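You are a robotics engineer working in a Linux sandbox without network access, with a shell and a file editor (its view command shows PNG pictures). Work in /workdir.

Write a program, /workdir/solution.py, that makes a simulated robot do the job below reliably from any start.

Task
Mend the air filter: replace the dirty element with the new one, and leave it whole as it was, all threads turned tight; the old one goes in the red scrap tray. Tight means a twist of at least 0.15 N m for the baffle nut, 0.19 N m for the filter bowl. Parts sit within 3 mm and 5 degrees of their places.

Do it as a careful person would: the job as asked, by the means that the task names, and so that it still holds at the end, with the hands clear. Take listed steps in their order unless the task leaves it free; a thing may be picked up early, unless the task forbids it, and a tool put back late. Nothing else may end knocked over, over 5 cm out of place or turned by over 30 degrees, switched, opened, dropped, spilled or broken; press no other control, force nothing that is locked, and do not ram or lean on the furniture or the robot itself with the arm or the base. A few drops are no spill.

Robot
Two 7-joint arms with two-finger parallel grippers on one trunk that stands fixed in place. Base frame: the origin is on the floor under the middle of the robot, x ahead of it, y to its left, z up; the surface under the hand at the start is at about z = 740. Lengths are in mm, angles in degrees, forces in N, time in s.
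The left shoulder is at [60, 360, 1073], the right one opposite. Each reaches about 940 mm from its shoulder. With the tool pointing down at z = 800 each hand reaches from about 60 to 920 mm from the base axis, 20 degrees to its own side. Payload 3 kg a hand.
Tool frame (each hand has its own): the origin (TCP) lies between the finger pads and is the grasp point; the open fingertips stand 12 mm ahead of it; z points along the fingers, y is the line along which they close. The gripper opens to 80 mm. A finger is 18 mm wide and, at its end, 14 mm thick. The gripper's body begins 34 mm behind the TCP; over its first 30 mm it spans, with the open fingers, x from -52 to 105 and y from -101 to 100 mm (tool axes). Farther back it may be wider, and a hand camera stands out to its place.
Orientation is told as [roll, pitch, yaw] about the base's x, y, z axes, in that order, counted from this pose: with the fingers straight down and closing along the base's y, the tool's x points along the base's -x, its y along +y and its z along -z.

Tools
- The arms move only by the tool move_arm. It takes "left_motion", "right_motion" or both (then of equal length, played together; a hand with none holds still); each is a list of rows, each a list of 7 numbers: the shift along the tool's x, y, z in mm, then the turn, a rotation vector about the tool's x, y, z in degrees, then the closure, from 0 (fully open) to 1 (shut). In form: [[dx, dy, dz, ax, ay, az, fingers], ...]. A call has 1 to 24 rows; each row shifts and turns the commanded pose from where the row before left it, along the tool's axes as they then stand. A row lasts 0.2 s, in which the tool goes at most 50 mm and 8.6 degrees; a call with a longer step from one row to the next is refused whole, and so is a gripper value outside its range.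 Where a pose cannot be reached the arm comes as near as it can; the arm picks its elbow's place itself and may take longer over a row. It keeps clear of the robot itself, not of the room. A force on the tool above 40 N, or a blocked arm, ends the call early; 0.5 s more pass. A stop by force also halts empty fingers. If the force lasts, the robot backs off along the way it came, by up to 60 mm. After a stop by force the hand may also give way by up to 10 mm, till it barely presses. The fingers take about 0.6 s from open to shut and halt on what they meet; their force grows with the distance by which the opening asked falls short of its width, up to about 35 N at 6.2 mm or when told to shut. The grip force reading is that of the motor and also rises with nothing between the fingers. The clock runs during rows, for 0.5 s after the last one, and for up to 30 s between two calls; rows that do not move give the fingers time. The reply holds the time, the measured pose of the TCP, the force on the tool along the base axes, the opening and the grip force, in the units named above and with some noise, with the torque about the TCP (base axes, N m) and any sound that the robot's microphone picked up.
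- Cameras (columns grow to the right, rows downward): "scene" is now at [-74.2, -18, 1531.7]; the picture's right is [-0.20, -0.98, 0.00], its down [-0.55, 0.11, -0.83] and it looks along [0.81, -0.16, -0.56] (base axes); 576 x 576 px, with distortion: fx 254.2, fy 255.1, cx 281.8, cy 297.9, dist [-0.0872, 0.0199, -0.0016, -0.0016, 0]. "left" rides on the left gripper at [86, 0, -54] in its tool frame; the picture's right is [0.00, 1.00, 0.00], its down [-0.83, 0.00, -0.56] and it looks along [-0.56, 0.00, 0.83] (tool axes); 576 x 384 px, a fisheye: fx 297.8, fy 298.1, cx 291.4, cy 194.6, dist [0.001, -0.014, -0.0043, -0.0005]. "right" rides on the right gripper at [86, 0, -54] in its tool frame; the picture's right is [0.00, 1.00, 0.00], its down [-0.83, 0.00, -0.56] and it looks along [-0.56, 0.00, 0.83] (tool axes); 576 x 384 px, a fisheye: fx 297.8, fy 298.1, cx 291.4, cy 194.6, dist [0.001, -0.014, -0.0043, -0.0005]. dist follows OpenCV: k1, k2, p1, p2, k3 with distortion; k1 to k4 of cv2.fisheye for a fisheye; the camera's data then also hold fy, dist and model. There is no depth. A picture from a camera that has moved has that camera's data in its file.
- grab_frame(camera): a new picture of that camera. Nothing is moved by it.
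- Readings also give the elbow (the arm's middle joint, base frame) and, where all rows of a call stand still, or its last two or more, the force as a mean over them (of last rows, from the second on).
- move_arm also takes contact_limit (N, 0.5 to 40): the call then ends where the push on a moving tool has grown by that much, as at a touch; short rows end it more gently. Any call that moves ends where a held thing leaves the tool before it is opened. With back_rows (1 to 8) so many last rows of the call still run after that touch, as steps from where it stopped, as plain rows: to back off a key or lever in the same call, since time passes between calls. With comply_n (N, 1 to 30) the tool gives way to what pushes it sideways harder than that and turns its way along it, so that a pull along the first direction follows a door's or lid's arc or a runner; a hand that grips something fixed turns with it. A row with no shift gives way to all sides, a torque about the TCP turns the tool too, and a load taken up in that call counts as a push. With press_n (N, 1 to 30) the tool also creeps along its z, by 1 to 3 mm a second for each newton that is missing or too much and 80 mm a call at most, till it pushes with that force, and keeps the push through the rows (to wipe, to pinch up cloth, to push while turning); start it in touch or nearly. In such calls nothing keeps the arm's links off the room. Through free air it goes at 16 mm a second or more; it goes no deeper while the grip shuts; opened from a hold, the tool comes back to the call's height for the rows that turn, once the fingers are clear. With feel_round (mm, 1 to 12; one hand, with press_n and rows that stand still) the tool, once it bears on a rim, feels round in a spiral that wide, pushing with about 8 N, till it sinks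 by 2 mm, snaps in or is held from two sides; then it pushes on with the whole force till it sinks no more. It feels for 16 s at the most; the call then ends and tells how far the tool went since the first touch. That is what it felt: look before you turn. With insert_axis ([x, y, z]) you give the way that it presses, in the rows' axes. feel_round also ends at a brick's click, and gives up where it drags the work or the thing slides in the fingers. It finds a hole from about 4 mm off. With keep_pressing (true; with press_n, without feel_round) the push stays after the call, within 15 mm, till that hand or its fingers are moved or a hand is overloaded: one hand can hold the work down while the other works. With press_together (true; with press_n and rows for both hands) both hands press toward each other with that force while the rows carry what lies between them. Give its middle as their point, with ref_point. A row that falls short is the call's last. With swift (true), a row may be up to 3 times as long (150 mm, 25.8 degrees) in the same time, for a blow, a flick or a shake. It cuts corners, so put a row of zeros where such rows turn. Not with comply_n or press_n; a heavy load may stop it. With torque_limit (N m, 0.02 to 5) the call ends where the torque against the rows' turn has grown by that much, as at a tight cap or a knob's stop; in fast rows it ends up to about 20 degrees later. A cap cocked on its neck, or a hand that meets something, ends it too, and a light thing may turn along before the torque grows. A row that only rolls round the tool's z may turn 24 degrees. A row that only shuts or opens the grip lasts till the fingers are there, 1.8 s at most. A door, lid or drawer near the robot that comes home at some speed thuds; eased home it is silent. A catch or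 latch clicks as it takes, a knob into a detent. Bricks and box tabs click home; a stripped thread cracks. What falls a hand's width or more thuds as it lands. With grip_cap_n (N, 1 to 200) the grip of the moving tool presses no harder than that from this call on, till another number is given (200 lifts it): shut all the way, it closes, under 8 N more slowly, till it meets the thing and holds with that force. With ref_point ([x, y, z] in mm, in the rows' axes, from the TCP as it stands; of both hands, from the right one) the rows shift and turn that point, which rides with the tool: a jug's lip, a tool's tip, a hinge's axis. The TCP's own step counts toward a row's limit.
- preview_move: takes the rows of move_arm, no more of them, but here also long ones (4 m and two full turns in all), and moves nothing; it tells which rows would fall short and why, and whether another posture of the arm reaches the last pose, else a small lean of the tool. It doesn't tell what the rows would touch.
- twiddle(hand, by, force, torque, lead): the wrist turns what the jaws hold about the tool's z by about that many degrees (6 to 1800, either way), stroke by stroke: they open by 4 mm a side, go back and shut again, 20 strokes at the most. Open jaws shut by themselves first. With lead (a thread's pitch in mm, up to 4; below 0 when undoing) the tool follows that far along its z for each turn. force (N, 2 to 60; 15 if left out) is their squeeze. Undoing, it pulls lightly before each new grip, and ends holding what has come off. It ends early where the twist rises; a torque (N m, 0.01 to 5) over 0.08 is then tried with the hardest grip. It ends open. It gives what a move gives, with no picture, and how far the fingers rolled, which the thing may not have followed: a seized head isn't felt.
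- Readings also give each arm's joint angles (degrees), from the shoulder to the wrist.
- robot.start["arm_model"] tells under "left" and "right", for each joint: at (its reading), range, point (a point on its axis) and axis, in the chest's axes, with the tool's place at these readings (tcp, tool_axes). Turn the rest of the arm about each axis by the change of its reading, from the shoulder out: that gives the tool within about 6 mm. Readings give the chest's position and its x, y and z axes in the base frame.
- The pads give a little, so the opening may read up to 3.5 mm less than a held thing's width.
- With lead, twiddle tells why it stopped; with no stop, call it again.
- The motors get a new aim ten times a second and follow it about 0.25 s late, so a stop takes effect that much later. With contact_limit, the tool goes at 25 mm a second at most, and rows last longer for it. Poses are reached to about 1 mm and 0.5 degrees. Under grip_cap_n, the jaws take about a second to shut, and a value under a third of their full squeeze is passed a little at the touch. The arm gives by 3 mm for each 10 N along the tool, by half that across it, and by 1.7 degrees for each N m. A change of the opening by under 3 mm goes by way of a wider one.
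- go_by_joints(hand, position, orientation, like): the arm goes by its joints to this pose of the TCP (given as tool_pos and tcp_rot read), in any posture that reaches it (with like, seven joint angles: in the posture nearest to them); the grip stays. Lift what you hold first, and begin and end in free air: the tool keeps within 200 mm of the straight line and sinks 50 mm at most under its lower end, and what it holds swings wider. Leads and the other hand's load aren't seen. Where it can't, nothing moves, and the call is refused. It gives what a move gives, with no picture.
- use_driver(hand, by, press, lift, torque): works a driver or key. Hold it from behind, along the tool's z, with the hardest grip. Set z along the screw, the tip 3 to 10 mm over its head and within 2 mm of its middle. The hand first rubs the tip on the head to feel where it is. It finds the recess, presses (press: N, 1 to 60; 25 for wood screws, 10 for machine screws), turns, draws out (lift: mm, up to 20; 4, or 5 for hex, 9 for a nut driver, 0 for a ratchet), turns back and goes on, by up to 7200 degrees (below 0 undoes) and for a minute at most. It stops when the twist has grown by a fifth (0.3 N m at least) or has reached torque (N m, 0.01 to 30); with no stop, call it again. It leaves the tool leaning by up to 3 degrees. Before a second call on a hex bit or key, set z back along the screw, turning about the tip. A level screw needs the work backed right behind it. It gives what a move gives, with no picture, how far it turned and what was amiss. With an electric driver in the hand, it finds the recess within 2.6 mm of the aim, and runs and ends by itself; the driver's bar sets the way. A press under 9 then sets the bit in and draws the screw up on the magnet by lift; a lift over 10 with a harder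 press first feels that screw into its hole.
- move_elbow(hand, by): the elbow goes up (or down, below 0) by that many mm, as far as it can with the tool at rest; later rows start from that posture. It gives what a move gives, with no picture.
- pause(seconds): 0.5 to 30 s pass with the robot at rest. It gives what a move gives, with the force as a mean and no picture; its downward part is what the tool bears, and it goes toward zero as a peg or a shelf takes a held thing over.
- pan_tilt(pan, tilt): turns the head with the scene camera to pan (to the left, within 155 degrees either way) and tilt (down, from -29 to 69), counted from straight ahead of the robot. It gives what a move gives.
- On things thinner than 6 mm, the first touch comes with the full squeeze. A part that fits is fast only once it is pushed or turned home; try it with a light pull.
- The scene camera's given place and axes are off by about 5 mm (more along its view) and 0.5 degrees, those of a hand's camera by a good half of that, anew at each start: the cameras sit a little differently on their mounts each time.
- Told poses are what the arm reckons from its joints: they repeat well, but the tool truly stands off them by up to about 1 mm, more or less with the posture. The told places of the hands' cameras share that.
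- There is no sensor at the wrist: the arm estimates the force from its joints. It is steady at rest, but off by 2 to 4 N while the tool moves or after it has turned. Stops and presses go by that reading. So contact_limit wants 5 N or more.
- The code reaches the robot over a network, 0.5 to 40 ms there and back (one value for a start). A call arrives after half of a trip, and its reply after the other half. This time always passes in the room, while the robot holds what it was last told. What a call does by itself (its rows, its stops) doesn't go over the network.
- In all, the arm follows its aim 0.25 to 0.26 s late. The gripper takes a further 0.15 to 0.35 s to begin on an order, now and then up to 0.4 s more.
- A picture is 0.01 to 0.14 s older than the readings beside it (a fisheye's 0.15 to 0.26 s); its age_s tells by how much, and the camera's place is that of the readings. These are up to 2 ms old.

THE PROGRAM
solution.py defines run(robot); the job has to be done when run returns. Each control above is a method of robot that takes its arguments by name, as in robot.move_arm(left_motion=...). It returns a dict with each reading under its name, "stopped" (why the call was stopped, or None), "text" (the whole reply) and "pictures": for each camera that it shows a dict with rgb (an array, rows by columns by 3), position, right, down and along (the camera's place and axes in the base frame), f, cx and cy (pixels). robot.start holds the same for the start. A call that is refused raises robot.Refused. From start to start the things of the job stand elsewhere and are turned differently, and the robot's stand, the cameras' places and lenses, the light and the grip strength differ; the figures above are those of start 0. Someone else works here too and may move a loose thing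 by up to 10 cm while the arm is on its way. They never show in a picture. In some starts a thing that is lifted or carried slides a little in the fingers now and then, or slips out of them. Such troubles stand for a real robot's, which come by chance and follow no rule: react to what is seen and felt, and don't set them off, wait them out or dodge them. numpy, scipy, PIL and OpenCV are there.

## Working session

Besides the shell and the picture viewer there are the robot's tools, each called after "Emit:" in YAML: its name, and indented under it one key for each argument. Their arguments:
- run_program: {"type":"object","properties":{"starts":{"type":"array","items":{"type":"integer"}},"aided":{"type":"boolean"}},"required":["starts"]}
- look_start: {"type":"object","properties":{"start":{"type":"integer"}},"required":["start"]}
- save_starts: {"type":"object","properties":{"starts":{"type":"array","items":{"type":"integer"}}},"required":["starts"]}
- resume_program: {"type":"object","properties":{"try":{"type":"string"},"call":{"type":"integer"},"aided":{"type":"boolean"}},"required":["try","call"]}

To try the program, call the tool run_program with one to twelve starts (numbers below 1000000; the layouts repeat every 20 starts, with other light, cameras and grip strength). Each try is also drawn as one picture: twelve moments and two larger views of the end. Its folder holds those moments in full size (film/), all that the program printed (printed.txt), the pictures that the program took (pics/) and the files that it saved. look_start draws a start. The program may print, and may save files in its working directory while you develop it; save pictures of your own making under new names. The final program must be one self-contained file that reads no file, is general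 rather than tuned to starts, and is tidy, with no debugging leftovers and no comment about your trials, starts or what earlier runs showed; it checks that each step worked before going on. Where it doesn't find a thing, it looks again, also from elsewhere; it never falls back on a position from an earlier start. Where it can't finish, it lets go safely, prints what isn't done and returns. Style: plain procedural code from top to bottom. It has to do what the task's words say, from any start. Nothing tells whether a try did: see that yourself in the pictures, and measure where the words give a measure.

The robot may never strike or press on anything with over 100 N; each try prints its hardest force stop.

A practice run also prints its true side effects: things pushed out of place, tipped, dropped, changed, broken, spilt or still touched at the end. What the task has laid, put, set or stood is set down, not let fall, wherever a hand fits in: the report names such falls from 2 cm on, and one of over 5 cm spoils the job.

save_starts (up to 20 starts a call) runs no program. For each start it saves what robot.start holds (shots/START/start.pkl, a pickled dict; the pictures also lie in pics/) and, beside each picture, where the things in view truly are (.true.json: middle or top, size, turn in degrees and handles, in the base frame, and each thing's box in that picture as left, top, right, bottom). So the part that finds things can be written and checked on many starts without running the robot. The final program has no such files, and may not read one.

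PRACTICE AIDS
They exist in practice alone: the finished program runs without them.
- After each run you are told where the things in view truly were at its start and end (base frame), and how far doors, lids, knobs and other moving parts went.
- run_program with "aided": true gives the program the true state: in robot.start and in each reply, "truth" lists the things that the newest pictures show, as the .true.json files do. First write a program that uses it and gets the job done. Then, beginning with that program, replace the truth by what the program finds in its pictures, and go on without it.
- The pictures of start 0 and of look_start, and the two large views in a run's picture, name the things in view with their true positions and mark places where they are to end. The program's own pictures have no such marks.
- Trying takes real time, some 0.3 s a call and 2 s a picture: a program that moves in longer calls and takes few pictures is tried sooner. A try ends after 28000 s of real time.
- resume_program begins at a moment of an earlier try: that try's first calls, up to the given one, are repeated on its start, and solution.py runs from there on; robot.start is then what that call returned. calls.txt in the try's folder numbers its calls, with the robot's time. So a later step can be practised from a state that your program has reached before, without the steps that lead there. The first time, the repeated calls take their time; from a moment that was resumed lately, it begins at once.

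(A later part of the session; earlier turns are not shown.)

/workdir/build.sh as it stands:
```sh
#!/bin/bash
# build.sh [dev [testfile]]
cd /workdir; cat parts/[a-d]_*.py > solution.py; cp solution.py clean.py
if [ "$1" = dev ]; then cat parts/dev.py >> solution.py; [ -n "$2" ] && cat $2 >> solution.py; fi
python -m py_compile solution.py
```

```bash
cd /workdir && cat parts/a_head.py parts/c_motion.py
```

```text
"""Replace the air filter's element.

The bowl and the baffle nut are unscrewed and stood on the bench, the dirty
element goes into the red tray, the new one onto the stud, and nut and bowl are
screwed tight again. Lengths are in mm, angles in degrees. A part's place is
the middle of its foot, in the base frame.
"""
from types import SimpleNamespace

import cv2
import numpy as np
from scipy import ndimage
from scipy.optimize import least_squares
from scipy.spatial.transform import Rotation

BENCH = 740.0
TRAY_FLOOR = BENCH + 5
PLATE_UNDERSIDE = BENCH + 3
PLATE_TOP = BENCH + 13
CARRY_HEIGHT = BENCH + 135      # a carried part's foot clears the open filter
TRAVEL_HEIGHT = BENCH + 175     # an empty hand clears the whole filter
LOOK_HEIGHT = BENCH + 290       # an empty hand clears the leaflet
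PLATE_HALF = np.array([55.0, 70.0])
TRAY_HALF = np.array([55.0, 65.0])
TRAY_HEIGHT = 25.0
LEAFLET_BEHIND = 150            # the leaflet stands about so far behind the filter
LEAFLET_HALF = 240

SIDE = {"left": 1, "right": -1}
REACH = 765.0                   # from the shoulder, level, with the tool down
WRIST_MIDDLE = -45.0            # the middle of the last joint's range
STROKE = 280.0                  # how far the wrist rolls in one go, at most
CAMERA_TO_TCP = np.array([0.0, 41.0, 93.0])     # in a hand camera's own axes

# The hand as boxes: the middle's offset ahead, half length, half width, underside's height over the TCP.
HAND_BOXES = [(0, 12, 48, -12), (0, 35, 101, 34), (-60, 45, 35, 34)]

BOWL, NUT, DIRTY, NEW, TRAY = "filter bowl", "baffle nut", "dirty element", "new element", "red tray"

# grip: the TCP's height over the foot; seat: the foot's height in the filter;
# rings: (radius, height) of the circles that bound the part's telling colour.
PARTS = {
    BOWL: SimpleNamespace(width=48, height=93, grip=64, seat=BENCH + 52, rings=[(26, 0), (26, 16)],
                          pitch=2, turns=2, tight=0.19, squeeze=13),
    NUT: SimpleNamespace(width=26, height=16, grip=18, seat=BENCH + 103, rings=[(16, 0), (16, 2), (13, 15), (12, 16)],
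                         pitch=1, turns=6, tight=0.15, squeeze=30),
    DIRTY: SimpleNamespace(width=26, height=36, grip=28, seat=BENCH + 67, rings=[(13, 0), (13, 36)],
                           pitch=0, turns=0),
    NEW: SimpleNamespace(width=26, height=36, grip=28, seat=BENCH + 67, rings=[(4.8, 36)],
                         pitch=0, turns=0),
}

WAYS = np.array([[np.cos(a), np.sin(a)] for a in np.radians(np.arange(0, 360, 15))])
CORNERS = np.array([[-1, -1], [-1, 1], [1, 1], [1, -1]])


# ---------------------------------------------------------------- moving the hand in use

def reading(job, name):
    return np.array(job.now[f"{job.hand}_{name}"], float)


def tool_axes(yaw, pitch, roll):
    return Rotation.from_euler("xyz", [roll, pitch, yaw], degrees=True).as_matrix() @ np.diag([-1.0, 1.0, -1.0])


def tool_angles(job):
    """The tool's yaw, counted on past half a turn as the wrist stands, its pitch and its roll."""
    roll, pitch, yaw = reading(job, "tcp_rot")
    rough = SIDE[job.hand] * reading(job, "joint angles")[6]
    return np.array([rough + (yaw - rough + 180) % 360 - 180, pitch, roll])


def stroke_start(job, way):
    """The yaw from which the wrist can roll a whole stroke clockwise (way 1) or anticlockwise (way -1)."""
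    to_middle = SIDE[job.hand] * (WRIST_MIDDLE - reading(job, "joint angles")[6])
    return tool_angles(job)[0] + to_middle + way * STROKE / 2


def shoulder(hand):
    return np.array([60.0, 360.0 * SIDE[hand]])


def reaches(hand, *points):
    return all(gap(point, shoulder(hand)) <= REACH for point in points)


def within_reach(hand, point):
    """The x and y nearest to this point that the hand reaches."""
    return shoulder(hand) + (point[:2] - shoulder(hand)) * min(1, REACH / gap(point, shoulder(hand)))


def play(job, steps, **options):
    """Play steps (shift and turn) with the fingers as last set. True if nothing stopped them."""
    rows = [[*map(float, step), 1 - job.opening / 80] for step in steps]
    for i in range(0, len(rows), 24):
        job.now = job.robot.move_arm(**{f"{job.hand}_motion": rows[i:i + 24]}, **options)
        if job.now["stopped"]:
            return False
    return True


def set_fingers(job, opening, squeeze=200):
    job.opening = min(opening, 80)
    play(job, [np.zeros(6)], grip_cap_n=squeeze)


def holds(job, name):
    return job.opening == 0 and abs(reading(job, "grip_width") - PARTS[name].width) < 4


def steps_to(job, xy, z, yaw=None, step=40):
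    """Steps that lead straight to this point and end with the fingers straight down."""
    start = tool_angles(job)
    shift = np.r_[xy[:2], z] - reading(job, "tool_pos")
    turn = np.array([start[0] if yaw is None else yaw, 0, 0]) - start
    count = int(max(np.linalg.norm(shift) / step, np.linalg.norm(turn) / 8)) + 1
    axes = [tool_axes(*(start + turn * i / count)) for i in range(count + 1)]
    return [np.r_[a.T @ shift / count, Rotation.from_matrix(a.T @ b).as_rotvec(degrees=True)]
            for a, b in zip(axes, axes[1:])]


def glide(job, xy, z, yaw=None, step=40, **options):
    return play(job, steps_to(job, xy, z, yaw, step), **options)


def twist_steps(angle, pitch=0, step=23.5):
    """Steps that roll the tool clockwise, seen from above, following a thread of this pitch."""
    count = int(abs(angle) / step) + 1
    return [[0, 0, pitch * angle / 360 / count, 0, 0, angle / count]] * count


def roll_to(job, yaw):
    return play(job, twist_steps(tool_angles(job)[0] - yaw))


def travel(job, xy, z, yaw=0):
    """Rise clear of the things on the bench, then go over to this point. True if nothing stopped it."""
    here, clear = reading(job, "tool_pos"), min(z, TRAVEL_HEIGHT)
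    if here[2] < clear - 5 and not glide(job, here, clear, step=25):
        return False
    if abs(tool_angles(job)[0] - yaw) > 70 and not roll_to(job, yaw):
        return False
    return glide(job, xy, z, yaw)


def feel_down(job, xy, z):
    """Sink slowly to this height or until something is touched, in two legs to stay on the line."""
    if reading(job, "tool_pos")[2] > z + 25 and not glide(job, xy, z + 15, step=5, contact_limit=7):
        return False
    return glide(job, xy, z, step=3, contact_limit=7)


def look(job):
    """A picture from the hand's camera at rest, placed by the TCP's reading so that seeing and moving agree."""
    job.now = job.robot.pause(seconds=0.5)
    pic = job.robot.grab_frame(camera=job.hand)["pictures"][job.hand]
    pic = dict(pic, position=reading(job, "tool_pos") - CAMERA_TO_TCP @ camera_axes(pic))
    return remount(develop(pic), job.mounts.get(job.hand, np.zeros(6)))


def look_from_above(job, xy):
    travel(job, within_reach(job.hand, xy), LOOK_HEIGHT)
    return look(job)


def stand_aside(job):
    travel(job, [450, 450 * SIDE[job.hand]], LOOK_HEIGHT)


def use_hand(job, *points):
    """Go on with a hand that reaches all these points, or else with the one nearer to the first."""
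    able = [hand for hand in SIDE if reaches(hand, *points)]
    if job.hand not in able:
        hand = min(able or SIDE, key=lambda hand: gap(points[0], shoulder(hand)))
        if hand != job.hand:
            stand_aside(job)
            job.hand, job.opening = hand, 80
```

```bash
cd /workdir && cat parts/d_job.py
```

```text
# ---------------------------------------------------------------- finding things

def find_filter(job, pics):
    """Find the filter roughly in these pictures, adding views from above while they don't show it."""
    for xy in ([550, 0], [550, 150], [550, -150], [400, 0]):
        job.plate = spot_plate(pics) if len(pics) > 2 else None
        if job.plate is not None:
            return
        pics = pics + [look_from_above(job, np.array(xy))]
    raise RuntimeError("the filter is nowhere to be seen")


def calibrate(job):
    """Measure the filter's plate and how the hand's camera sits, from views all round the plate."""
    for _ in range(3):
        xy = within_reach(job.hand, job.plate)
        pics = [look_from_above(job, xy)]
        for yaw in (0, -90, -180):
            travel(job, xy, TRAVEL_HEIGHT + 15, yaw * SIDE[job.hand])
            pics.append(look(job))
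        fit = fit_plate(pics, job.plate)
        if fit is not None:
            job.plate, job.mounts[job.hand] = fit[:3], fit[3:]
            job.views += pics
            return
        find_filter(job, pics)
    raise RuntimeError("the filter's plate can't be measured")


def hover_over_filter(job, z):
    """Go over the filter and measure anew where its axis stands. True if nothing stopped the hand."""
    for _ in range(3):
        if not travel(job, job.plate, z):
            return False
        fit = fit_plate([look(job)], job.plate)
        if fit is None:
            find_filter(job, [])
            continue
        moved, job.plate = gap(fit, job.plate), fit[:3]
        if moved < 3:
            return True
    raise RuntimeError("the filter's plate can't be measured")


def search(job, name):
    """Look for a thing from above: first where it was last, then all round the filter."""
    stands = [job.plate[:2] + step for step in ([-110, 200], [-110, -200], [-230, 0], [20, 330], [20, -330], [0, 0])]
    if name in job.places:
        stands.insert(0, job.places[name][:2] - [20, 0])
    for xy in stands:
        if job.opening > 0:
            use_hand(job, xy)
        pics = [look_from_above(job, xy + [0, aside]) for aside in (-45, 45)]
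        job.views += pics
        place = seen_in_both(*pics, name, job.plate)
        if place is not None:
            job.places[name] = place
            return
    raise RuntimeError(f"the {name} is nowhere to be seen")


def seat_of(job, name):
    return np.r_[job.plate[:2], PARTS[name].seat]


def over_filter(job, point):
    return gap(point, job.plate) < 10


def crowding(job, name, place, yaw):
    """How near the hand, holding the part at this place, comes to the other things; 0 if they are well clear."""
    posts = [(job.plate[:2], 25, BENCH + 145), (job.plate[:2], 55, BENCH + 55)]
    posts += [(job.plate[:2] + spin(job.plate[2]) @ corner, 35, PLATE_TOP) for corner in CORNERS * (PLATE_HALF - 28)]
    posts += [(job.places[TRAY][:2], 75, BENCH + TRAY_HEIGHT)]
    posts += [(job.plate[:2] + [LEAFLET_BEHIND, y], 0, np.inf) for y in np.linspace(-LEAFLET_HALF, LEAFLET_HALF, 9)]
    posts += [(at[:2], PARTS[other].width / 2, at[2] + PARTS[other].height)
              for other, at in job.places.items() if other not in (name, TRAY)]
    cost = 0
    for xy, radius, top in posts:
        local = (xy - place[:2]) @ spin(yaw)
        for ahead, length, width, underside in HAND_BOXES:
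            if top + 8 > place[2] + PARTS[name].grip + underside:
                room = (np.abs(local - [ahead, 0]) - [length, width]).max() - radius
                cost += max(0, 25 - room) ** 2
    return cost


def free_yaw(job, name, place):
    """The yaw that leaves the hand most room at this place, unlike those at which it was blocked there."""
    blocked = [yaw for at, yaw in job.blocked if gap(at, place) < 15]
    return min(SIDE[job.hand] * np.arange(-120, 51, 10),
               key=lambda yaw: crowding(job, name, place, yaw) + 3 * abs(yaw)
               + 1e5 * sum(abs(yaw - other) < 40 for other in blocked))


def free_spot(job, name):
    """A bare place on the bench in front of the filter that both hands reach, well away from the other things."""
    others = [at for other, at in job.places.items() if other != name] + [job.plate]
    spots = [xy for xy in job.plate[:2] + grid(-260, -139, -180, 181, 20).reshape(-1, 2)
             if all(reaches(hand, xy) for hand in SIDE)]
    spots.sort(key=lambda xy: 0.2 * gap(xy, job.plate) - min(150, *(gap(xy, at) for at in others)))
    for xy in spots:
        if any(is_bare(pic, xy) for pic in job.views):
            return np.r_[xy, BENCH]
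    raise RuntimeError(f"there is no room on the bench for the {name}")


# ---------------------------------------------------------------- threads

def close_on(job, name, turns_out, way, squeeze=200):
    """Come down on a part in the filter, so many turns off its seat, and grip it. False if it isn't there."""
    part = PARTS[name]
    for _ in range(2):
        if hover_over_filter(job, TRAVEL_HEIGHT):
            if part.turns:
                roll_to(job, stroke_start(job, way))
            glide(job, job.plate, part.seat + part.height + 26)
            if feel_down(job, job.plate, part.seat + part.grip + part.pitch * turns_out):
                set_fingers(job, 0, squeeze)
        if holds(job, name):
            return True
        let_go(job, name)
    return False


def regrip(job, name, turns_out, way, squeeze=200):
    """Let go of a part in the filter, roll the wrist back for a stroke this way and grip it again."""
    part = PARTS[name]
    set_fingers(job, part.width + 16)
    roll_to(job, stroke_start(job, way))
    glide(job, job.plate, part.seat + part.grip + part.pitch * turns_out)
    set_fingers(job, 0, squeeze)
    if not holds(job, name):
        let_go(job, name)
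        if not close_on(job, name, turns_out, way, squeeze):
            raise RuntimeError(f"the {name} can't be gripped")


def turn_part(job, name, angle, lean=1.5, **options):
    """Turn the gripped part along its thread. Leaning on it by a few mm steadies the loose filter."""
    push = np.array([0, 0, lean, 0, 0, 0])
    play(job, [push, *twist_steps(angle, PARTS[name].pitch), -push], **options)


def comes_free(job):
    """Pull lightly at the gripped part."""
    return play(job, [[0, 0, -2, 0, 0, 0]] * 4, contact_limit=8)


def unscrew(job, name):
    """Undo the gripped part stroke by stroke, to just short of its thread's end."""
    total = PARTS[name].turns * 360 + 30
    strokes = int(total / STROKE) + 1
    for stroke in range(1, strokes):
        turn_part(job, name, -total / strokes)
        regrip(job, name, total / 360 * stroke / strokes, -1)
    turn_part(job, name, 100 - total / strokes)


def draw_off(job, name):
    """Turn the gripped part off the end of its thread under a light pull."""
    for _ in range(6):
        turn_part(job, name, -100, lean=-1.5)
        if comes_free(job) or not holds(job, name):
            return
        regrip(job, name, PARTS[name].turns - 1, -1)
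        turn_part(job, name, 100 - STROKE)
    raise RuntimeError(f"the {name} doesn't come off")


def mean_twist(job):
    """Turn on clockwise in small, slow steps and give the mean twist that the arm feels."""
    twists = []
    for _ in range(11):
        play(job, twist_steps(9, step=5))
        twists.append(reading(job, "wrist_torque")[2])
    return np.mean(twists[1:])


def tighten(job, name):
    """Turn the part on until it holds against the fingers, whose slipping limits the twist."""
    part = PARTS[name]
    for harder in (1, 1.1, 1.25, 1.4):
        regrip(job, name, 0, 1, part.squeeze * harder)
        twist = mean_twist(job)
        set_fingers(job, part.width + 16)
        twist -= mean_twist(job)
        if twist > part.tight + 0.04:
            print(f"The {name} is tight: it holds against {twist:.2f} N m.")
            return
    raise RuntimeError(f"the {name} doesn't get tight")


def start_thread(job, name):
    """Set the held part on its thread and turn it in a little. True if it then resists a light pull."""
    for _ in range(3):
        if not (roll_to(job, stroke_start(job, 1) - 60) and seek_seat(job, name)):
            return False
        axis = np.r_[job.plate[:2] - reading(job, "tool_pos")[:2], 0] @ tool_axes(*tool_angles(job))
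        turn_part(job, name, 150, ref_point=axis.tolist())
        if not comes_free(job):
            return holds(job, name)
    return False


def screw_on(job, name):
    """Start the held part on its thread, run it down and tighten it. False if the thread doesn't take."""
    part = PARTS[name]
    if not start_thread(job, name):
        return False
    job.screwed.add(name)
    strokes = int(part.turns * 360 / STROKE) + 1
    angle = (part.turns * 360 - 40) / strokes
    for stroke in range(strokes):
        regrip(job, name, part.turns - (150 + stroke * angle) / 360, 1, part.squeeze)
        turn_part(job, name, angle)
    tighten(job, name)
    return True


# ---------------------------------------------------------------- taking and putting

def grip_in_filter(job, name):
    """Grip a part that sits in the filter, and unscrew it if need be. False if it isn't there."""
    if not close_on(job, name, 0 if name in job.screwed else PARTS[name].turns, -1):
        return False
    if name in job.screwed:
        unscrew(job, name)
        job.screwed.remove(name)
    if PARTS[name].turns:
        draw_off(job, name)
    return True


def grip_on_bench(job, name):
    """Grip a part that stands free, after a look from afar and one from close by. True if it is held."""
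    part, place = PARTS[name], job.places[name]
    yaw = free_yaw(job, name, place)
    if not travel(job, place, max(TRAVEL_HEIGHT, place[2] + part.height + 130), yaw):
        return False
    far = look(job)
    if not any(gap(seen, place) < 12 for seen in sightings(far, name, place[2])):
        return False
    glide(job, place, place[2] + part.height + 45)
    seen = seen_in_both(far, look(job), name, job.plate)
    if seen is None or gap(seen, place) > 15:
        return False
    job.places[name] = seen
    glide(job, seen, seen[2] + part.height + 35)
    if not feel_down(job, seen, seen[2] + part.grip):
        job.blocked.append((seen, yaw))
        return False
    set_fingers(job, 0)
    return holds(job, name)


def let_go(job, name):
    set_fingers(job, PARTS[name].width + 26)
    glide(job, reading(job, "tool_pos"), TRAVEL_HEIGHT, step=25)


def set_down(job, name, place):
    """Carry the held part to this place and lower it until it stands. False if it doesn't get there."""
    part = PARTS[name]
    yaw = free_yaw(job, name, place)
    if not (travel(job, place, CARRY_HEIGHT + part.grip, yaw) and glide(job, place, place[2] + part.grip + 45)):
        return False
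    feel_down(job, place, place[2] + part.grip - 6)
    if not holds(job, name) or reading(job, "tool_pos")[2] > place[2] + part.grip + 15:
        return False
    let_go(job, name)
    job.places[name] = place
    return True


def put_in_tray(job, name):
    """Stand the held part in the middle of the red tray, wherever that is by now. True if it is seen there."""
    for _ in range(3):
        tray = job.places[TRAY]
        if not (reaches(job.hand, tray) and travel(job, tray, CARRY_HEIGHT + PARTS[name].grip)):
            return False
        for seen in sightings(look(job), TRAY, BENCH):
            if gap(seen, tray) < 25:
                job.places[TRAY] = seen
                return set_down(job, name, np.r_[seen[:2], TRAY_FLOOR]) and shows_in_tray(look(job), name, seen)
        search(job, TRAY)
    return False


def seek_seat(job, name):
    """Lower the held part onto the filter, feeling round where it catches. True if it bears on its seat or thread."""
    part = PARTS[name]
    z = part.seat + part.grip + part.pitch * part.turns
    touched = not feel_down(job, job.plate, z - 8)
    for slack in (1.5, 2.5, 12, 12):
        if holds(job, name) and reading(job, "tool_pos")[2] > z + slack:
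            play(job, [np.zeros(6)] * 2, press_n=8, feel_round=4)
            touched = not feel_down(job, reading(job, "tool_pos"), z - 8)
    return touched and holds(job, name) and reading(job, "tool_pos")[2] < z + slack


def put_in_filter(job, name):
    """Fit the held part into the filter and let go of it. False if it doesn't go in."""
    part = PARTS[name]
    if not (hover_over_filter(job, CARRY_HEIGHT + part.grip) and holds(job, name)):
        return False
    if not (screw_on if part.turns else seek_seat)(job, name):
        return False
    let_go(job, name)
    job.places[name] = seat_of(job, name)
    return True


def put_on_bench(job, name):
    return set_down(job, name, free_spot(job, name))


def lift(job, name):
    return glide(job, reading(job, "tool_pos"), CARRY_HEIGHT + PARTS[name].grip, step=15) and holds(job, name)


def bring(job, name, put):
    """Take the part from wherever it is and put it away, starting over when it has moved, slipped or jammed."""
    for _ in range(10):
        place = job.places[name]
        goal = {put_in_filter: job.plate, put_in_tray: job.places[TRAY], put_on_bench: place}[put]
        use_hand(job, place, goal)
        job.opening = min(80, PARTS[name].width + 30)
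        if job.hand not in job.mounts:
            calibrate(job)
        if not (grip_in_filter if place[2] > PLATE_TOP else grip_on_bench)(job, name):
            let_go(job, name)
            search(job, name)
            continue
        if lift(job, name) and reaches(job.hand, goal) and put(job, name):
            return
        if holds(job, name) and lift(job, name) and put_on_bench(job, name):
            continue
        if holds(job, name):
            raise RuntimeError(f"the {name} can't be set down")
        print(f"The {name} isn't where it should be; looking for it.")
        job.places[name] = reading(job, "tool_pos")
        let_go(job, name)
        if over_filter(job, job.places[name]):
            job.places[name] = seat_of(job, name)
        elif put is put_in_tray and shows_in_tray(look_from_above(job, job.places[TRAY]), name, job.places[TRAY]):
            return
        else:
            search(job, name)
    raise RuntimeError(f"the {name} keeps getting away")


# ---------------------------------------------------------------- the job

def survey(job):
    """Find the filter, the new element and the red tray."""
    pics = {camera: develop(pic) for camera, pic in job.now["pictures"].items()}
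    job.views += pics.values()
    stand_aside(job)
    job.hand = "left"
    find_filter(job, job.views)
    for name in (BOWL, NUT, DIRTY):
        job.places[name] = seat_of(job, name)
    for name in (NEW, TRAY):
        for hand in SIDE:
            for place in sightings(pics[hand], name, BENCH):
                job.places[name] = place
        search(job, name)


def give_up(job):
    """Lower whatever is held onto what is under it, and let go."""
    here = reading(job, "tool_pos")
    if job.opening == 0 and reading(job, "grip_width") > 3:
        feel_down(job, here, BENCH + 14)
    set_fingers(job, reading(job, "grip_width") + 26)


def run(robot):
    job = SimpleNamespace(robot=robot, now=robot.start, hand="right", opening=80, plate=None,
                          places={}, screwed={BOWL, NUT}, mounts={}, views=[], blocked=[])
    steps = [("take off the filter bowl", BOWL, put_on_bench),
             ("take off the baffle nut", NUT, put_on_bench),
             ("put the dirty element in the red tray", DIRTY, put_in_tray),
             ("fit the new element", NEW, put_in_filter),
             ("screw the baffle nut tight", NUT, put_in_filter),
             ("screw the filter bowl tight", BOWL, put_in_filter)]
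    try:
        survey(job)
        while steps:
            bring(job, *steps[0][1:])
            steps.pop(0)
        print("The air filter is mended.")
    except (RuntimeError, robot.Refused) as reason:
        print(f"Stopped: {reason}. Not done: {'; '.join(step[0] for step in steps)}.")
        give_up(job)
    stand_aside(job)
```

```bash
cd /workdir && cat parts/b_vision.py parts/dev.py; cat lg.sh mkresume.py
```

```text
# ---------------------------------------------------------------- pictures

def spin(yaw):
    """The matrix of a turn in the plane."""
    c, s = np.cos(np.radians(yaw)), np.sin(np.radians(yaw))
    return np.array([[c, -s], [s, c]])


def gap(a, b):
    """The level distance between two points."""
    return float(np.hypot(a[0] - b[0], a[1] - b[1]))


def at_height(xy, z):
    return np.concatenate([xy, np.full(xy.shape[:-1] + (1,), float(z))], -1)


def grid(x0, x1, y0, y1, step):
    return np.stack(np.mgrid[x0:x1:step, y0:y1:step], -1).astype(float)


def camera_axes(pic):
    return np.array([pic["right"], pic["down"], pic["along"]])


def project(pic, points):
    """The pixels at which points of the base frame show."""
    x, y, z = np.moveaxis((points - pic["position"]) @ camera_axes(pic).T, -1, 0)
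    k = pic["dist"]
    if pic["model"] == "fisheye":
        r = np.hypot(x, y) + 1e-9
        t = np.minimum(np.arctan2(r, z), 1.4)
        scale = t * np.polyval([*k[::-1], 1], t * t) / r
    else:
        z = np.maximum(z, 1.0)
        scale = np.polyval([k[4], k[1], k[0], 1], np.minimum((x * x + y * y) / z ** 2, 4)) / z
    return np.stack([pic["f"] * x * scale + pic["cx"], pic["fy"] * y * scale + pic["cy"]], -1)


def on_level(pic, pixels, z):
    """Where a hand camera's lines of sight through these pixels come down to the height z."""
    xy = (pixels - [pic["cx"], pic["cy"]]) / [pic["f"], pic["fy"]]
    t = r = np.linalg.norm(xy, axis=-1, keepdims=True) + 1e-9
    for _ in range(8):
        t = r / np.polyval([*pic["dist"][::-1], 1], t * t)
    rays = np.concatenate([xy / r * np.sin(t), np.cos(t)], -1) @ camera_axes(pic)
    return pic["position"] + rays * ((z - pic["position"][2]) / np.minimum(rays[..., 2], -0.01))[..., None]


def remount(pic, mount):
    """The picture with its camera shifted (mount[:3]) and turned (mount[3:]) in its own axes."""
    axes = camera_axes(pic)
    right, down, along = Rotation.from_rotvec(mount[3:], degrees=True).as_matrix() @ axes
    return dict(pic, position=pic["position"] + mount[:3] @ axes, right=right, down=down, along=along)


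def tones_at(pic, points):
    """The picture's tones at a table of points; NaN where they are out of view."""
    pixels = project(pic, points).astype(np.float32)
    return cv2.remap(pic["tone"], pixels[..., 0], pixels[..., 1], cv2.INTER_LINEAR, borderValue=(np.nan,) * 3)


def develop(pic):
    """Add the tone: the log of each pixel's colour over the bench's, which is free of light and colour cast."""
    light = np.log(cv2.GaussianBlur(pic["rgb"].astype(np.float32), (0, 0), 0.6) + 4)
    pic = dict(pic, position=np.array(pic["position"], float), tone=light)
    seen = tones_at(pic, at_height(grid(300, 800, -500, 500, 10), BENCH)).reshape(-1, 3)
    seen = seen[np.isfinite(seen[:, 0])]
    seen = seen[np.argsort(seen.sum(1))]
    return dict(pic, tone=light - np.median(seen[int(0.45 * len(seen)):int(0.85 * len(seen))], 0))


def is_green(tone, least):
    r, g, b = np.moveaxis(tone, -1, 0)
    return (g < -0.3) & (g - r > least) & (np.abs(b - g) < 0.15)


def spot_plate(pics):
    """The rough x, y and yaw of the filter's green plate, or None."""
    points = at_height(grid(300, 950, -450, 450, 4), PLATE_TOP)
    views = [tones_at(pic, points) for pic in pics]
    count = np.maximum(sum(view[..., 1] > -2.5 for view in views), 1)
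    green = sum(is_green(view, 0.1) for view in views) / count
    light = sum(view.min(-1) > -0.3 for view in views) / count
    best, plate = 0.25, None
    for yaw in range(-90, 90, 10):
        outside = (np.abs(grid(-120, 121, -120, 121, 4) @ spin(yaw)) - PLATE_HALF).max(-1)
        border, around = (outside > -20) & (outside < 0), (outside > 2) & (outside < 22)
        score = cv2.filter2D(green, -1, border / border.sum()) * cv2.filter2D(light, -1, around / around.sum())
        if score.max() > best:
            best, plate = score.max(), np.array([*points.reshape(-1, 3)[score.argmax(), :2], yaw])
    return plate


def plate_edges(pic, plate, within):
    """Points of the plate's outline near where it is expected: rows of column, row, height, axis, sign."""
    edges = []
    across = np.arange(-within - 4, within + 4.01, 0.25)
    for axis, sign in ((0, -1), (0, 1), (1, -1), (1, 1)):
        outward, along = spin(plate[2])[:, axis] * sign, spin(plate[2])[:, 1 - axis]
        z = PLATE_UNDERSIDE if (pic["position"][:2] - plate[:2]) @ outward > PLATE_HALF[axis] else PLATE_TOP
        steps = np.arange(8 - PLATE_HALF[1 - axis], PLATE_HALF[1 - axis] - 7, 4)
        lines = at_height(plate[:2] + steps[:, None, None] * along + (PLATE_HALF[axis] + across)[:, None] * outward, z)
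        for line, tone in zip(lines, tones_at(pic, lines)):
            if np.isfinite(tone).all():
                grey = tone.mean(1)
                i = 16 + ndimage.gaussian_filter1d(np.exp(grey), 3, order=1)[16:-16].argmax()
                if is_green(tone[i - 16:i - 8].mean(0), 0.05) and grey[i + 12] > max(-0.6, grey[i - 12] + 0.2):
                    edges.append([*project(pic, line[i]), z, axis, sign])
    return np.array(edges).reshape(-1, 5)


def edge_misses(guess, pics, edges, play):
    """How far the edge points lie off the guessed plate (guess[:3]), seen with the guessed mount (guess[3:])."""
    misses = [guess[3:] / play]
    for pic, points in zip(pics, edges):
        seen = on_level(remount(pic, guess[3:]), points[:, :2], points[:, 2])
        local = (seen[:, :2] - guess[:2]) @ spin(guess[2])
        axis = points[:, 3].astype(int)
        misses.append(local[np.arange(len(axis)), axis] * points[:, 4] - PLATE_HALF[axis])
    return np.concatenate(misses)


def fit_plate(pics, plate):
    """The plate's exact x, y and yaw, followed by the camera's mount error (from several views), or None."""
    guess = np.r_[plate, np.zeros(6)]
    play = np.array([4, 4, 5, 0.4, 0.4, 0.4]) * (1 if len(pics) > 1 else 0.001)
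    for within in (14, 4):
        edges = [plate_edges(remount(pic, guess[3:]), guess[:3], within) for pic in pics]
        fit = least_squares(edge_misses, guess, args=(pics, edges, play), loss="soft_l1", f_scale=0.5)
        guess = fit.x
    axes = np.concatenate(edges)[np.abs(fit.fun[6:]) < 1, 3]
    return guess if min(np.sum(axes == 0), np.sum(axes == 1)) >= 15 * len(pics) else None


def likeness(tone, name):
    """Over 1 where a tone has the thing's telling colour; the new element is told by its dark bore."""
    r, g, b = np.moveaxis(tone, -1, 0)
    if name == BOWL:
        return np.minimum((b - r) / 0.28, (b - g) / 0.15)
    if name == NUT:
        return -g / 0.55
    if name == DIRTY:
        return (r - g) / 0.15 * (g - b > 0.5 * (r - g))
    if name == TRAY:
        return (r - g) / 0.3
    return (cv2.morphologyEx(g, cv2.MORPH_CLOSE, np.ones((31, 31))) - g) / 0.33


def outline_misses(guess, pic, shape, level, extents):
    """How far a shape at the guessed x, y and yaw stands out of a blob all round, less the blur, in pixels."""
    points = np.c_[guess[:2] + shape[:, :2] @ spin(guess[2]).T, level + shape[:, 2]]
    misses = (project(pic, points) @ WAYS.T).max(0) - extents
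    return misses - np.clip(np.median(misses), -0.5, 1.5)


def match_blobs(pic, mask, shape, level):
    """The x, y, yaw and misfit of each blob of the mask that has the outline of this shape on this level."""
    matches = []
    size = np.ptp(shape, axis=0).max()
    for contour in cv2.findContours(mask.astype(np.uint8), cv2.RETR_LIST, cv2.CHAIN_APPROX_NONE)[0]:
        is_cut = np.any((contour == 0) | (contour + 1 == mask.shape[::-1]))
        if is_cut or cv2.contourArea(contour, oriented=True) > -5:
            continue
        middle = on_level(pic, contour[:, 0].mean(0), level + shape[:, 2].mean())
        allowed = 0.7 + 0.03 * size * pic["f"] / np.linalg.norm(middle - pic["position"])
        guess, data = np.r_[middle[:2], 0], (pic, shape, level, (contour[:, 0] @ WAYS.T).max(0))
        if gap(middle, pic["position"]) < 500 and abs(outline_misses(guess, *data).mean()) < 3 * allowed:
            guess[2] = min(range(0, 180, 5), key=lambda yaw: outline_misses(np.r_[guess[:2], yaw], *data).std())
            fit = least_squares(outline_misses, guess, args=data, loss="soft_l1", max_nfev=30)
            if np.percentile(np.abs(fit.fun), 80) < allowed:
                matches.append(np.r_[fit.x, fit.cost])
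    return matches


def rings_a_bore(pic, xy, level):
    """Whether a dark spot has an even, light face round it, with mostly plain ground farther out."""
    face = tones_at(pic, at_height(xy + 9 * WAYS[None], level + PARTS[NEW].height))
    ground = tones_at(pic, at_height(xy + np.array([35 * WAYS, 50 * WAYS]), level))
    plain = (ground.min(-1) > -0.5) & (np.ptp(ground, axis=-1) < 0.2)
    return face.min() > -0.6 and np.ptp(face[..., 1]) < 0.25 and plain.mean() > 0.5


def sightings(pic, name, level):
    """The places on this level where the picture shows something like this thing, upright."""
    if name == TRAY:
        shape = np.concatenate([at_height(CORNERS * TRAY_HALF, z) for z in (0, TRAY_HEIGHT)])
    else:
        shape = np.concatenate([at_height(radius * WAYS, z) for radius, z in PARTS[name].rings])
    like, places = likeness(pic["tone"], name), []
    matches = [match for least in (1, 1.4, 1.9) for match in match_blobs(pic, like > least, shape, level)]
    for match in sorted(matches, key=lambda match: match[3]):
        if all(gap(match, at) > 8 for at in places) and (name != NEW or rings_a_bore(pic, match[:2], level)):
            places.append(np.r_[match[:2], level])
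    return places


def can_stand(plate, place):
    """Whether a thing can stand there: not where the leaflet is, and at the plate's height only on the plate."""
    ahead, aside = place[:2] - plate[:2]
    on_plate = np.all(np.abs((place[:2] - plate[:2]) @ spin(plate[2])) < PLATE_HALF)
    return on_plate == (place[2] == PLATE_TOP) and (ahead < LEAFLET_BEHIND - 30 or abs(aside) > LEAFLET_HALF)


def seen_in_both(first, second, name, plate):
    """The place at which two pictures from different points agree on the thing, or None."""
    best, place = 3, None
    for level, doubt in ((BENCH, 0), (TRAY_FLOOR, 0.6), (PLATE_TOP, 0.6)):
        firsts = [at for at in sightings(first, name, level) if can_stand(plate, at)] if doubt < best else []
        for at in sightings(second, name, level) if firsts else []:
            miss = doubt + min(gap(at, other) for other in firsts)
            if miss < best:
                best, place = miss, at
    return place


def shows_in_tray(pic, name, tray):
    """Whether the picture shows the part in the tray that stands at this place, upright or not."""
    tone = tones_at(pic, at_height(tray[:2] + grid(-50, 51, -50, 51, 1), TRAY_FLOOR + 13))
    return np.sum(likeness(tone, name) > 1) > 0.5 * PARTS[name].width ** 2


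def is_bare(pic, xy):
    """Whether the picture shows nothing but bench round this point."""
    tone = tones_at(pic, at_height(xy + grid(-45, 46, -45, 46, 3), BENCH))
    return bool(np.abs(tone).max() < 0.35 and np.ptp(tone.mean(-1)) < 0.25)




# ======== practice-only logging ========
import sys, pickle, traceback
np.set_printoptions(suppress=True)
_D = dict(n=0, watch=None, f=None, T={})
def _tru(r):
    t = r.get('truth') or []
    if isinstance(t, dict): t = t.get('things', t)
    return {x['name']: x for x in t if 'centre' in x}
def _log(*a):
    if _D['f'] is None: _D['f'] = open('log.txt', 'w')
    print(*a, file=_D['f'], flush=True)
class _Spy:
    def __init__(s, robot): s._r = robot; s.start = robot.start; s.Refused = robot.Refused
    def __getattr__(s, k):
        def call(**kw):
            names, job, name = [], None, None
            f = sys._getframe(1)
            while f is not None and f.f_code.co_name not in ('run', '_test'):
                if f.f_code.co_name not in ('play', '<listcomp>', 'bring'): names.append(f.f_code.co_name)
                job = f.f_locals.get('job', job); name = f.f_locals.get('name', name); f = f.f_back
            if job is not None and (k == 'grab_frame' or 'set_fingers' in names or 'lift' in names or 'feel_down' in names):
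                pickle.dump({a: b for a, b in vars(job).items() if a not in ('robot', 'now', 'views')}, open(f"job_{_D['n']:03d}.pkl", 'wb'))
            r = getattr(s._r, k)(**kw); _D['n'] += 1
            T = _tru(r)
            for n, x in T.items():
                o = _D['T'].get(n)
                if o and 'shirt' not in n and (n != name or job.opening > 0 and 'set_fingers' not in names) and np.linalg.norm(np.subtract(o['centre'], x['centre'])) > 3: _log('   MOVED', n, o['centre'], x['centre'])
            _D['T'].update(T)
            if k == 'grab_frame':
                pickle.dump({'pic': r['pictures'][kw['camera']], 'truth': T, 'cam': kw['camera'], 'mount': job and job.mounts.get(job.hand), 'name': name, 'tcp': job and reading(job, 'tool_pos')},
                            open(f"snap_{_D['n']:03d}_{names[1] if len(names) > 1 else ''}_{(name or '')[:3]}.pkl", 'wb'))
                _log(_D['n'], 'pic', '<'.join(names), job and job.plate is not None and job.plate.round(1), job and job.places.get(name, np.zeros(0)).round(1))
            elif job is not None and k != 'pause':
                h = job.hand
                extra = [l[:_D.get('cut', 70)] for l in r['text'].split('\n') if not l.startswith(('left_', 'right_', 'chest', 'head', 'clock', 'truth', 'stops so')) and 'joints allow' not in l]
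                x = T.get(name); hd = T.get('filter head')
                _log(_D['n'], r['clock'], h[0], '<'.join(names[:3]), r[h + '_tool_pos'], r[h + '_tcp_rot'], 'F', r[h + '_wrist_force'], 'Tz', r[h + '_wrist_torque'][2], 'w', r[h + '_grip_width'], 'j7', r[h + '_joint angles'][6],
                     x and (name[:3], *[int(a) for a in x['centre']], int(x['yaw']), x['tilt']) or '', hd and (*[int(a) for a in hd['centre'][:2]], int(hd['yaw'])) or '', extra or '')
            return r
        return call
_run = run
def run(robot):
    (globals().get('_test') or _run)(_Spy(robot))
#!/bin/bash
# lg.sh RUN FROM TO [width]
awk -v a=$2 -v b=$3 '{ if ($1+0>0) n=$1; if (n>=a && n<=b) print }' runs/$1*/log.txt | sed -e 's/, /,/g; s/stopped in row/STOP/; s/ (\(left\|right\) hand)//; s/the force on the tool changed by as muc[h]*/touch/; s/glide<//; s/grip_in_filter/gif/; s/put_in_filter/pif/; s/grip_on_bench/gob/; s/hover_over_filter/hover/; s/look_from_above/lfa/; s/set_fingers/fing/' | cut -c1-${4:-190}
# mkresume.py RUN CALL STEP [body-file]: harness that goes on from the job state saved at or before that call
import sys,glob,base64,subprocess
run,call,step=sys.argv[1],int(sys.argv[2]),int(sys.argv[3])
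f=min(glob.glob(f'runs/{run}*/job_*.pkl'),key=lambda f:abs(int(f[-7:-4])-call))
body=open(sys.argv[4]).read() if len(sys.argv)>4 else f'''
    for name, put in [(BOWL, put_on_bench), (NUT, put_on_bench), (DIRTY, put_in_tray), (NEW, put_in_filter), (NUT, put_in_filter), (BOWL, put_in_filter)][{step}:]:
        bring(job, name, put)
    stand_aside(job)
'''
open('parts/test.py','w').write(f'''def _test(robot):
    import base64
    job = SimpleNamespace(robot=robot, now=robot.start, views=[], **pickle.loads(base64.b64decode({base64.b64encode(open(f,'rb').read())})))
    job.views.append(develop(robot._r.grab_frame(camera='scene')['pictures']['scene']))
{body}''')
print(f); subprocess.run('./build.sh dev parts/test.py',shell=True)
```

```bash
cd /workdir && for r in 21 25 31 36; do echo == $r; cat runs/019_start$r/printed.txt | tail -5; grep mean_twist runs/019_start$r/log.txt | sed -E "s/.*Tz ([-0-9.]+) w ([0-9.]+).*\('...', [0-9]+, [-0-9]+, [0-9]+, ([-0-9]+), [0-9]+\) \(.*, ([-0-9]+)\).*/\1/" | tr '\n' ' ' | fold -w 4000| python3 -c "
import sys,numpy as np
v=np.array(sys.stdin.read().split(),float).reshape(-1,11)
for r in v: print(r, round(r[1:].mean(),3))
"; done
```

```text
== 21
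Stopped: the baffle nut doesn't get tight. Not done: screw the baffle nut tight; screw the filter bowl tight.
[-0.16 -0.34 -0.34 -0.22 -0.17 -0.11 -0.11 -0.23 -0.02 -0.2  -0.25] -0.199
[-0.28 -0.24 -0.28 -0.17 -0.24 -0.17 -0.17 -0.1  -0.15 -0.21 -0.16] -0.189
[-0.31 -0.17 -0.27 -0.32 -0.12 -0.28 -0.13 -0.06 -0.2  -0.1   0.  ] -0.165
[-0.16 -0.13 -0.28 -0.15 -0.06 -0.05 -0.34 -0.07 -0.13 -0.2   0.04] -0.137
[-0.35 -0.37 -0.23 -0.22 -0.2  -0.17 -0.34 -0.09 -0.15 -0.12 -0.09] -0.198
[-0.26 -0.29 -0.19 -0.07 -0.09 -0.2  -0.25 -0.14 -0.25 -0.15 -0.2 ] -0.183
[-0.33 -0.22 -0.31 -0.19 -0.15 -0.1  -0.26 -0.2  -0.23 -0.41 -0.2 ] -0.227
[-0.34 -0.26 -0.27 -0.17 -0.16 -0.14 -0.16 -0.15 -0.13 -0.07 -0.08] -0.159
== 25
Stopped: the baffle nut doesn't get tight. Not done: screw the baffle nut tight; screw the filter bowl tight.
[ 0.05 -0.07 -0.11 -0.06  0.07  0.05 -0.03  0.07  0.01 -0.07  0.22] 0.008
[-0.02  0.    0.05  0.04  0.02  0.11 -0.02  0.07  0.05 -0.03  0.01] 0.03
[ 0.06  0.15  0.04 -0.01 -0.07  0.08  0.08  0.    0.08 -0.04  0.28] 0.059
[-0.01  0.02 -0.04  0.02  0.1   0.   -0.02 -0.01  0.11  0.06  0.17] 0.041
[-0.01  0.    0.06  0.06  0.04  0.12  0.   -0.03  0.11  0.16  0.3 ] 0.082
[-0.01  0.02 -0.02  0.    0.03 -0.04  0.07  0.09  0.13  0.1   0.11] 0.049
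[ 0.04 -0.18 -0.18 -0.03  0.05  0.04  0.05  0.    0.01  0.11  0.24] 0.011
[-0.04  0.03  0.05 -0.14  0.01  0.06  0.07  0.09  0.08  0.12  0.01] 0.038
== 31
The baffle nut is tight: it holds against 0.40 N m.
The filter bowl is tight: it holds against 0.55 N m.
The air filter is mended.
[0.72 0.61 0.66 0.55 0.48 0.52 0.46 0.46 0.46 0.5  0.6 ] 0.53
[0.18 0.1  0.28 0.21 0.14 0.22 0.17 0.04 0.04 0.05 0.06] 0.131
[0.68 0.78 0.77 0.51 0.63 0.65 0.62 0.59 0.43 0.56 0.56] 0.61
[ 0.17  0.11  0.06  0.07  0.22 -0.05 -0.03  0.07  0.1   0.    0.03] 0.058
== 36
The baffle nut is tight: it holds against 0.20 N m.
The filter bowl is tight: it holds against 0.24 N m.
The air filter is mended.
[0.28 0.28 0.23 0.01 0.19 0.28 0.22 0.26 0.21 0.15 0.33] 0.216
[ 0.06  0.08 -0.09  0.07 -0.11 -0.1   0.    0.05  0.12  0.08  0.09] 0.019
[0.2  0.32 0.35 0.13 0.14 0.19 0.21 0.33 0.04 0.21 0.17] 0.209
[ 0.   -0.04 -0.13  0.   -0.19  0.02  0.07 -0.06  0.08  0.02 -0.13] -0.036
```

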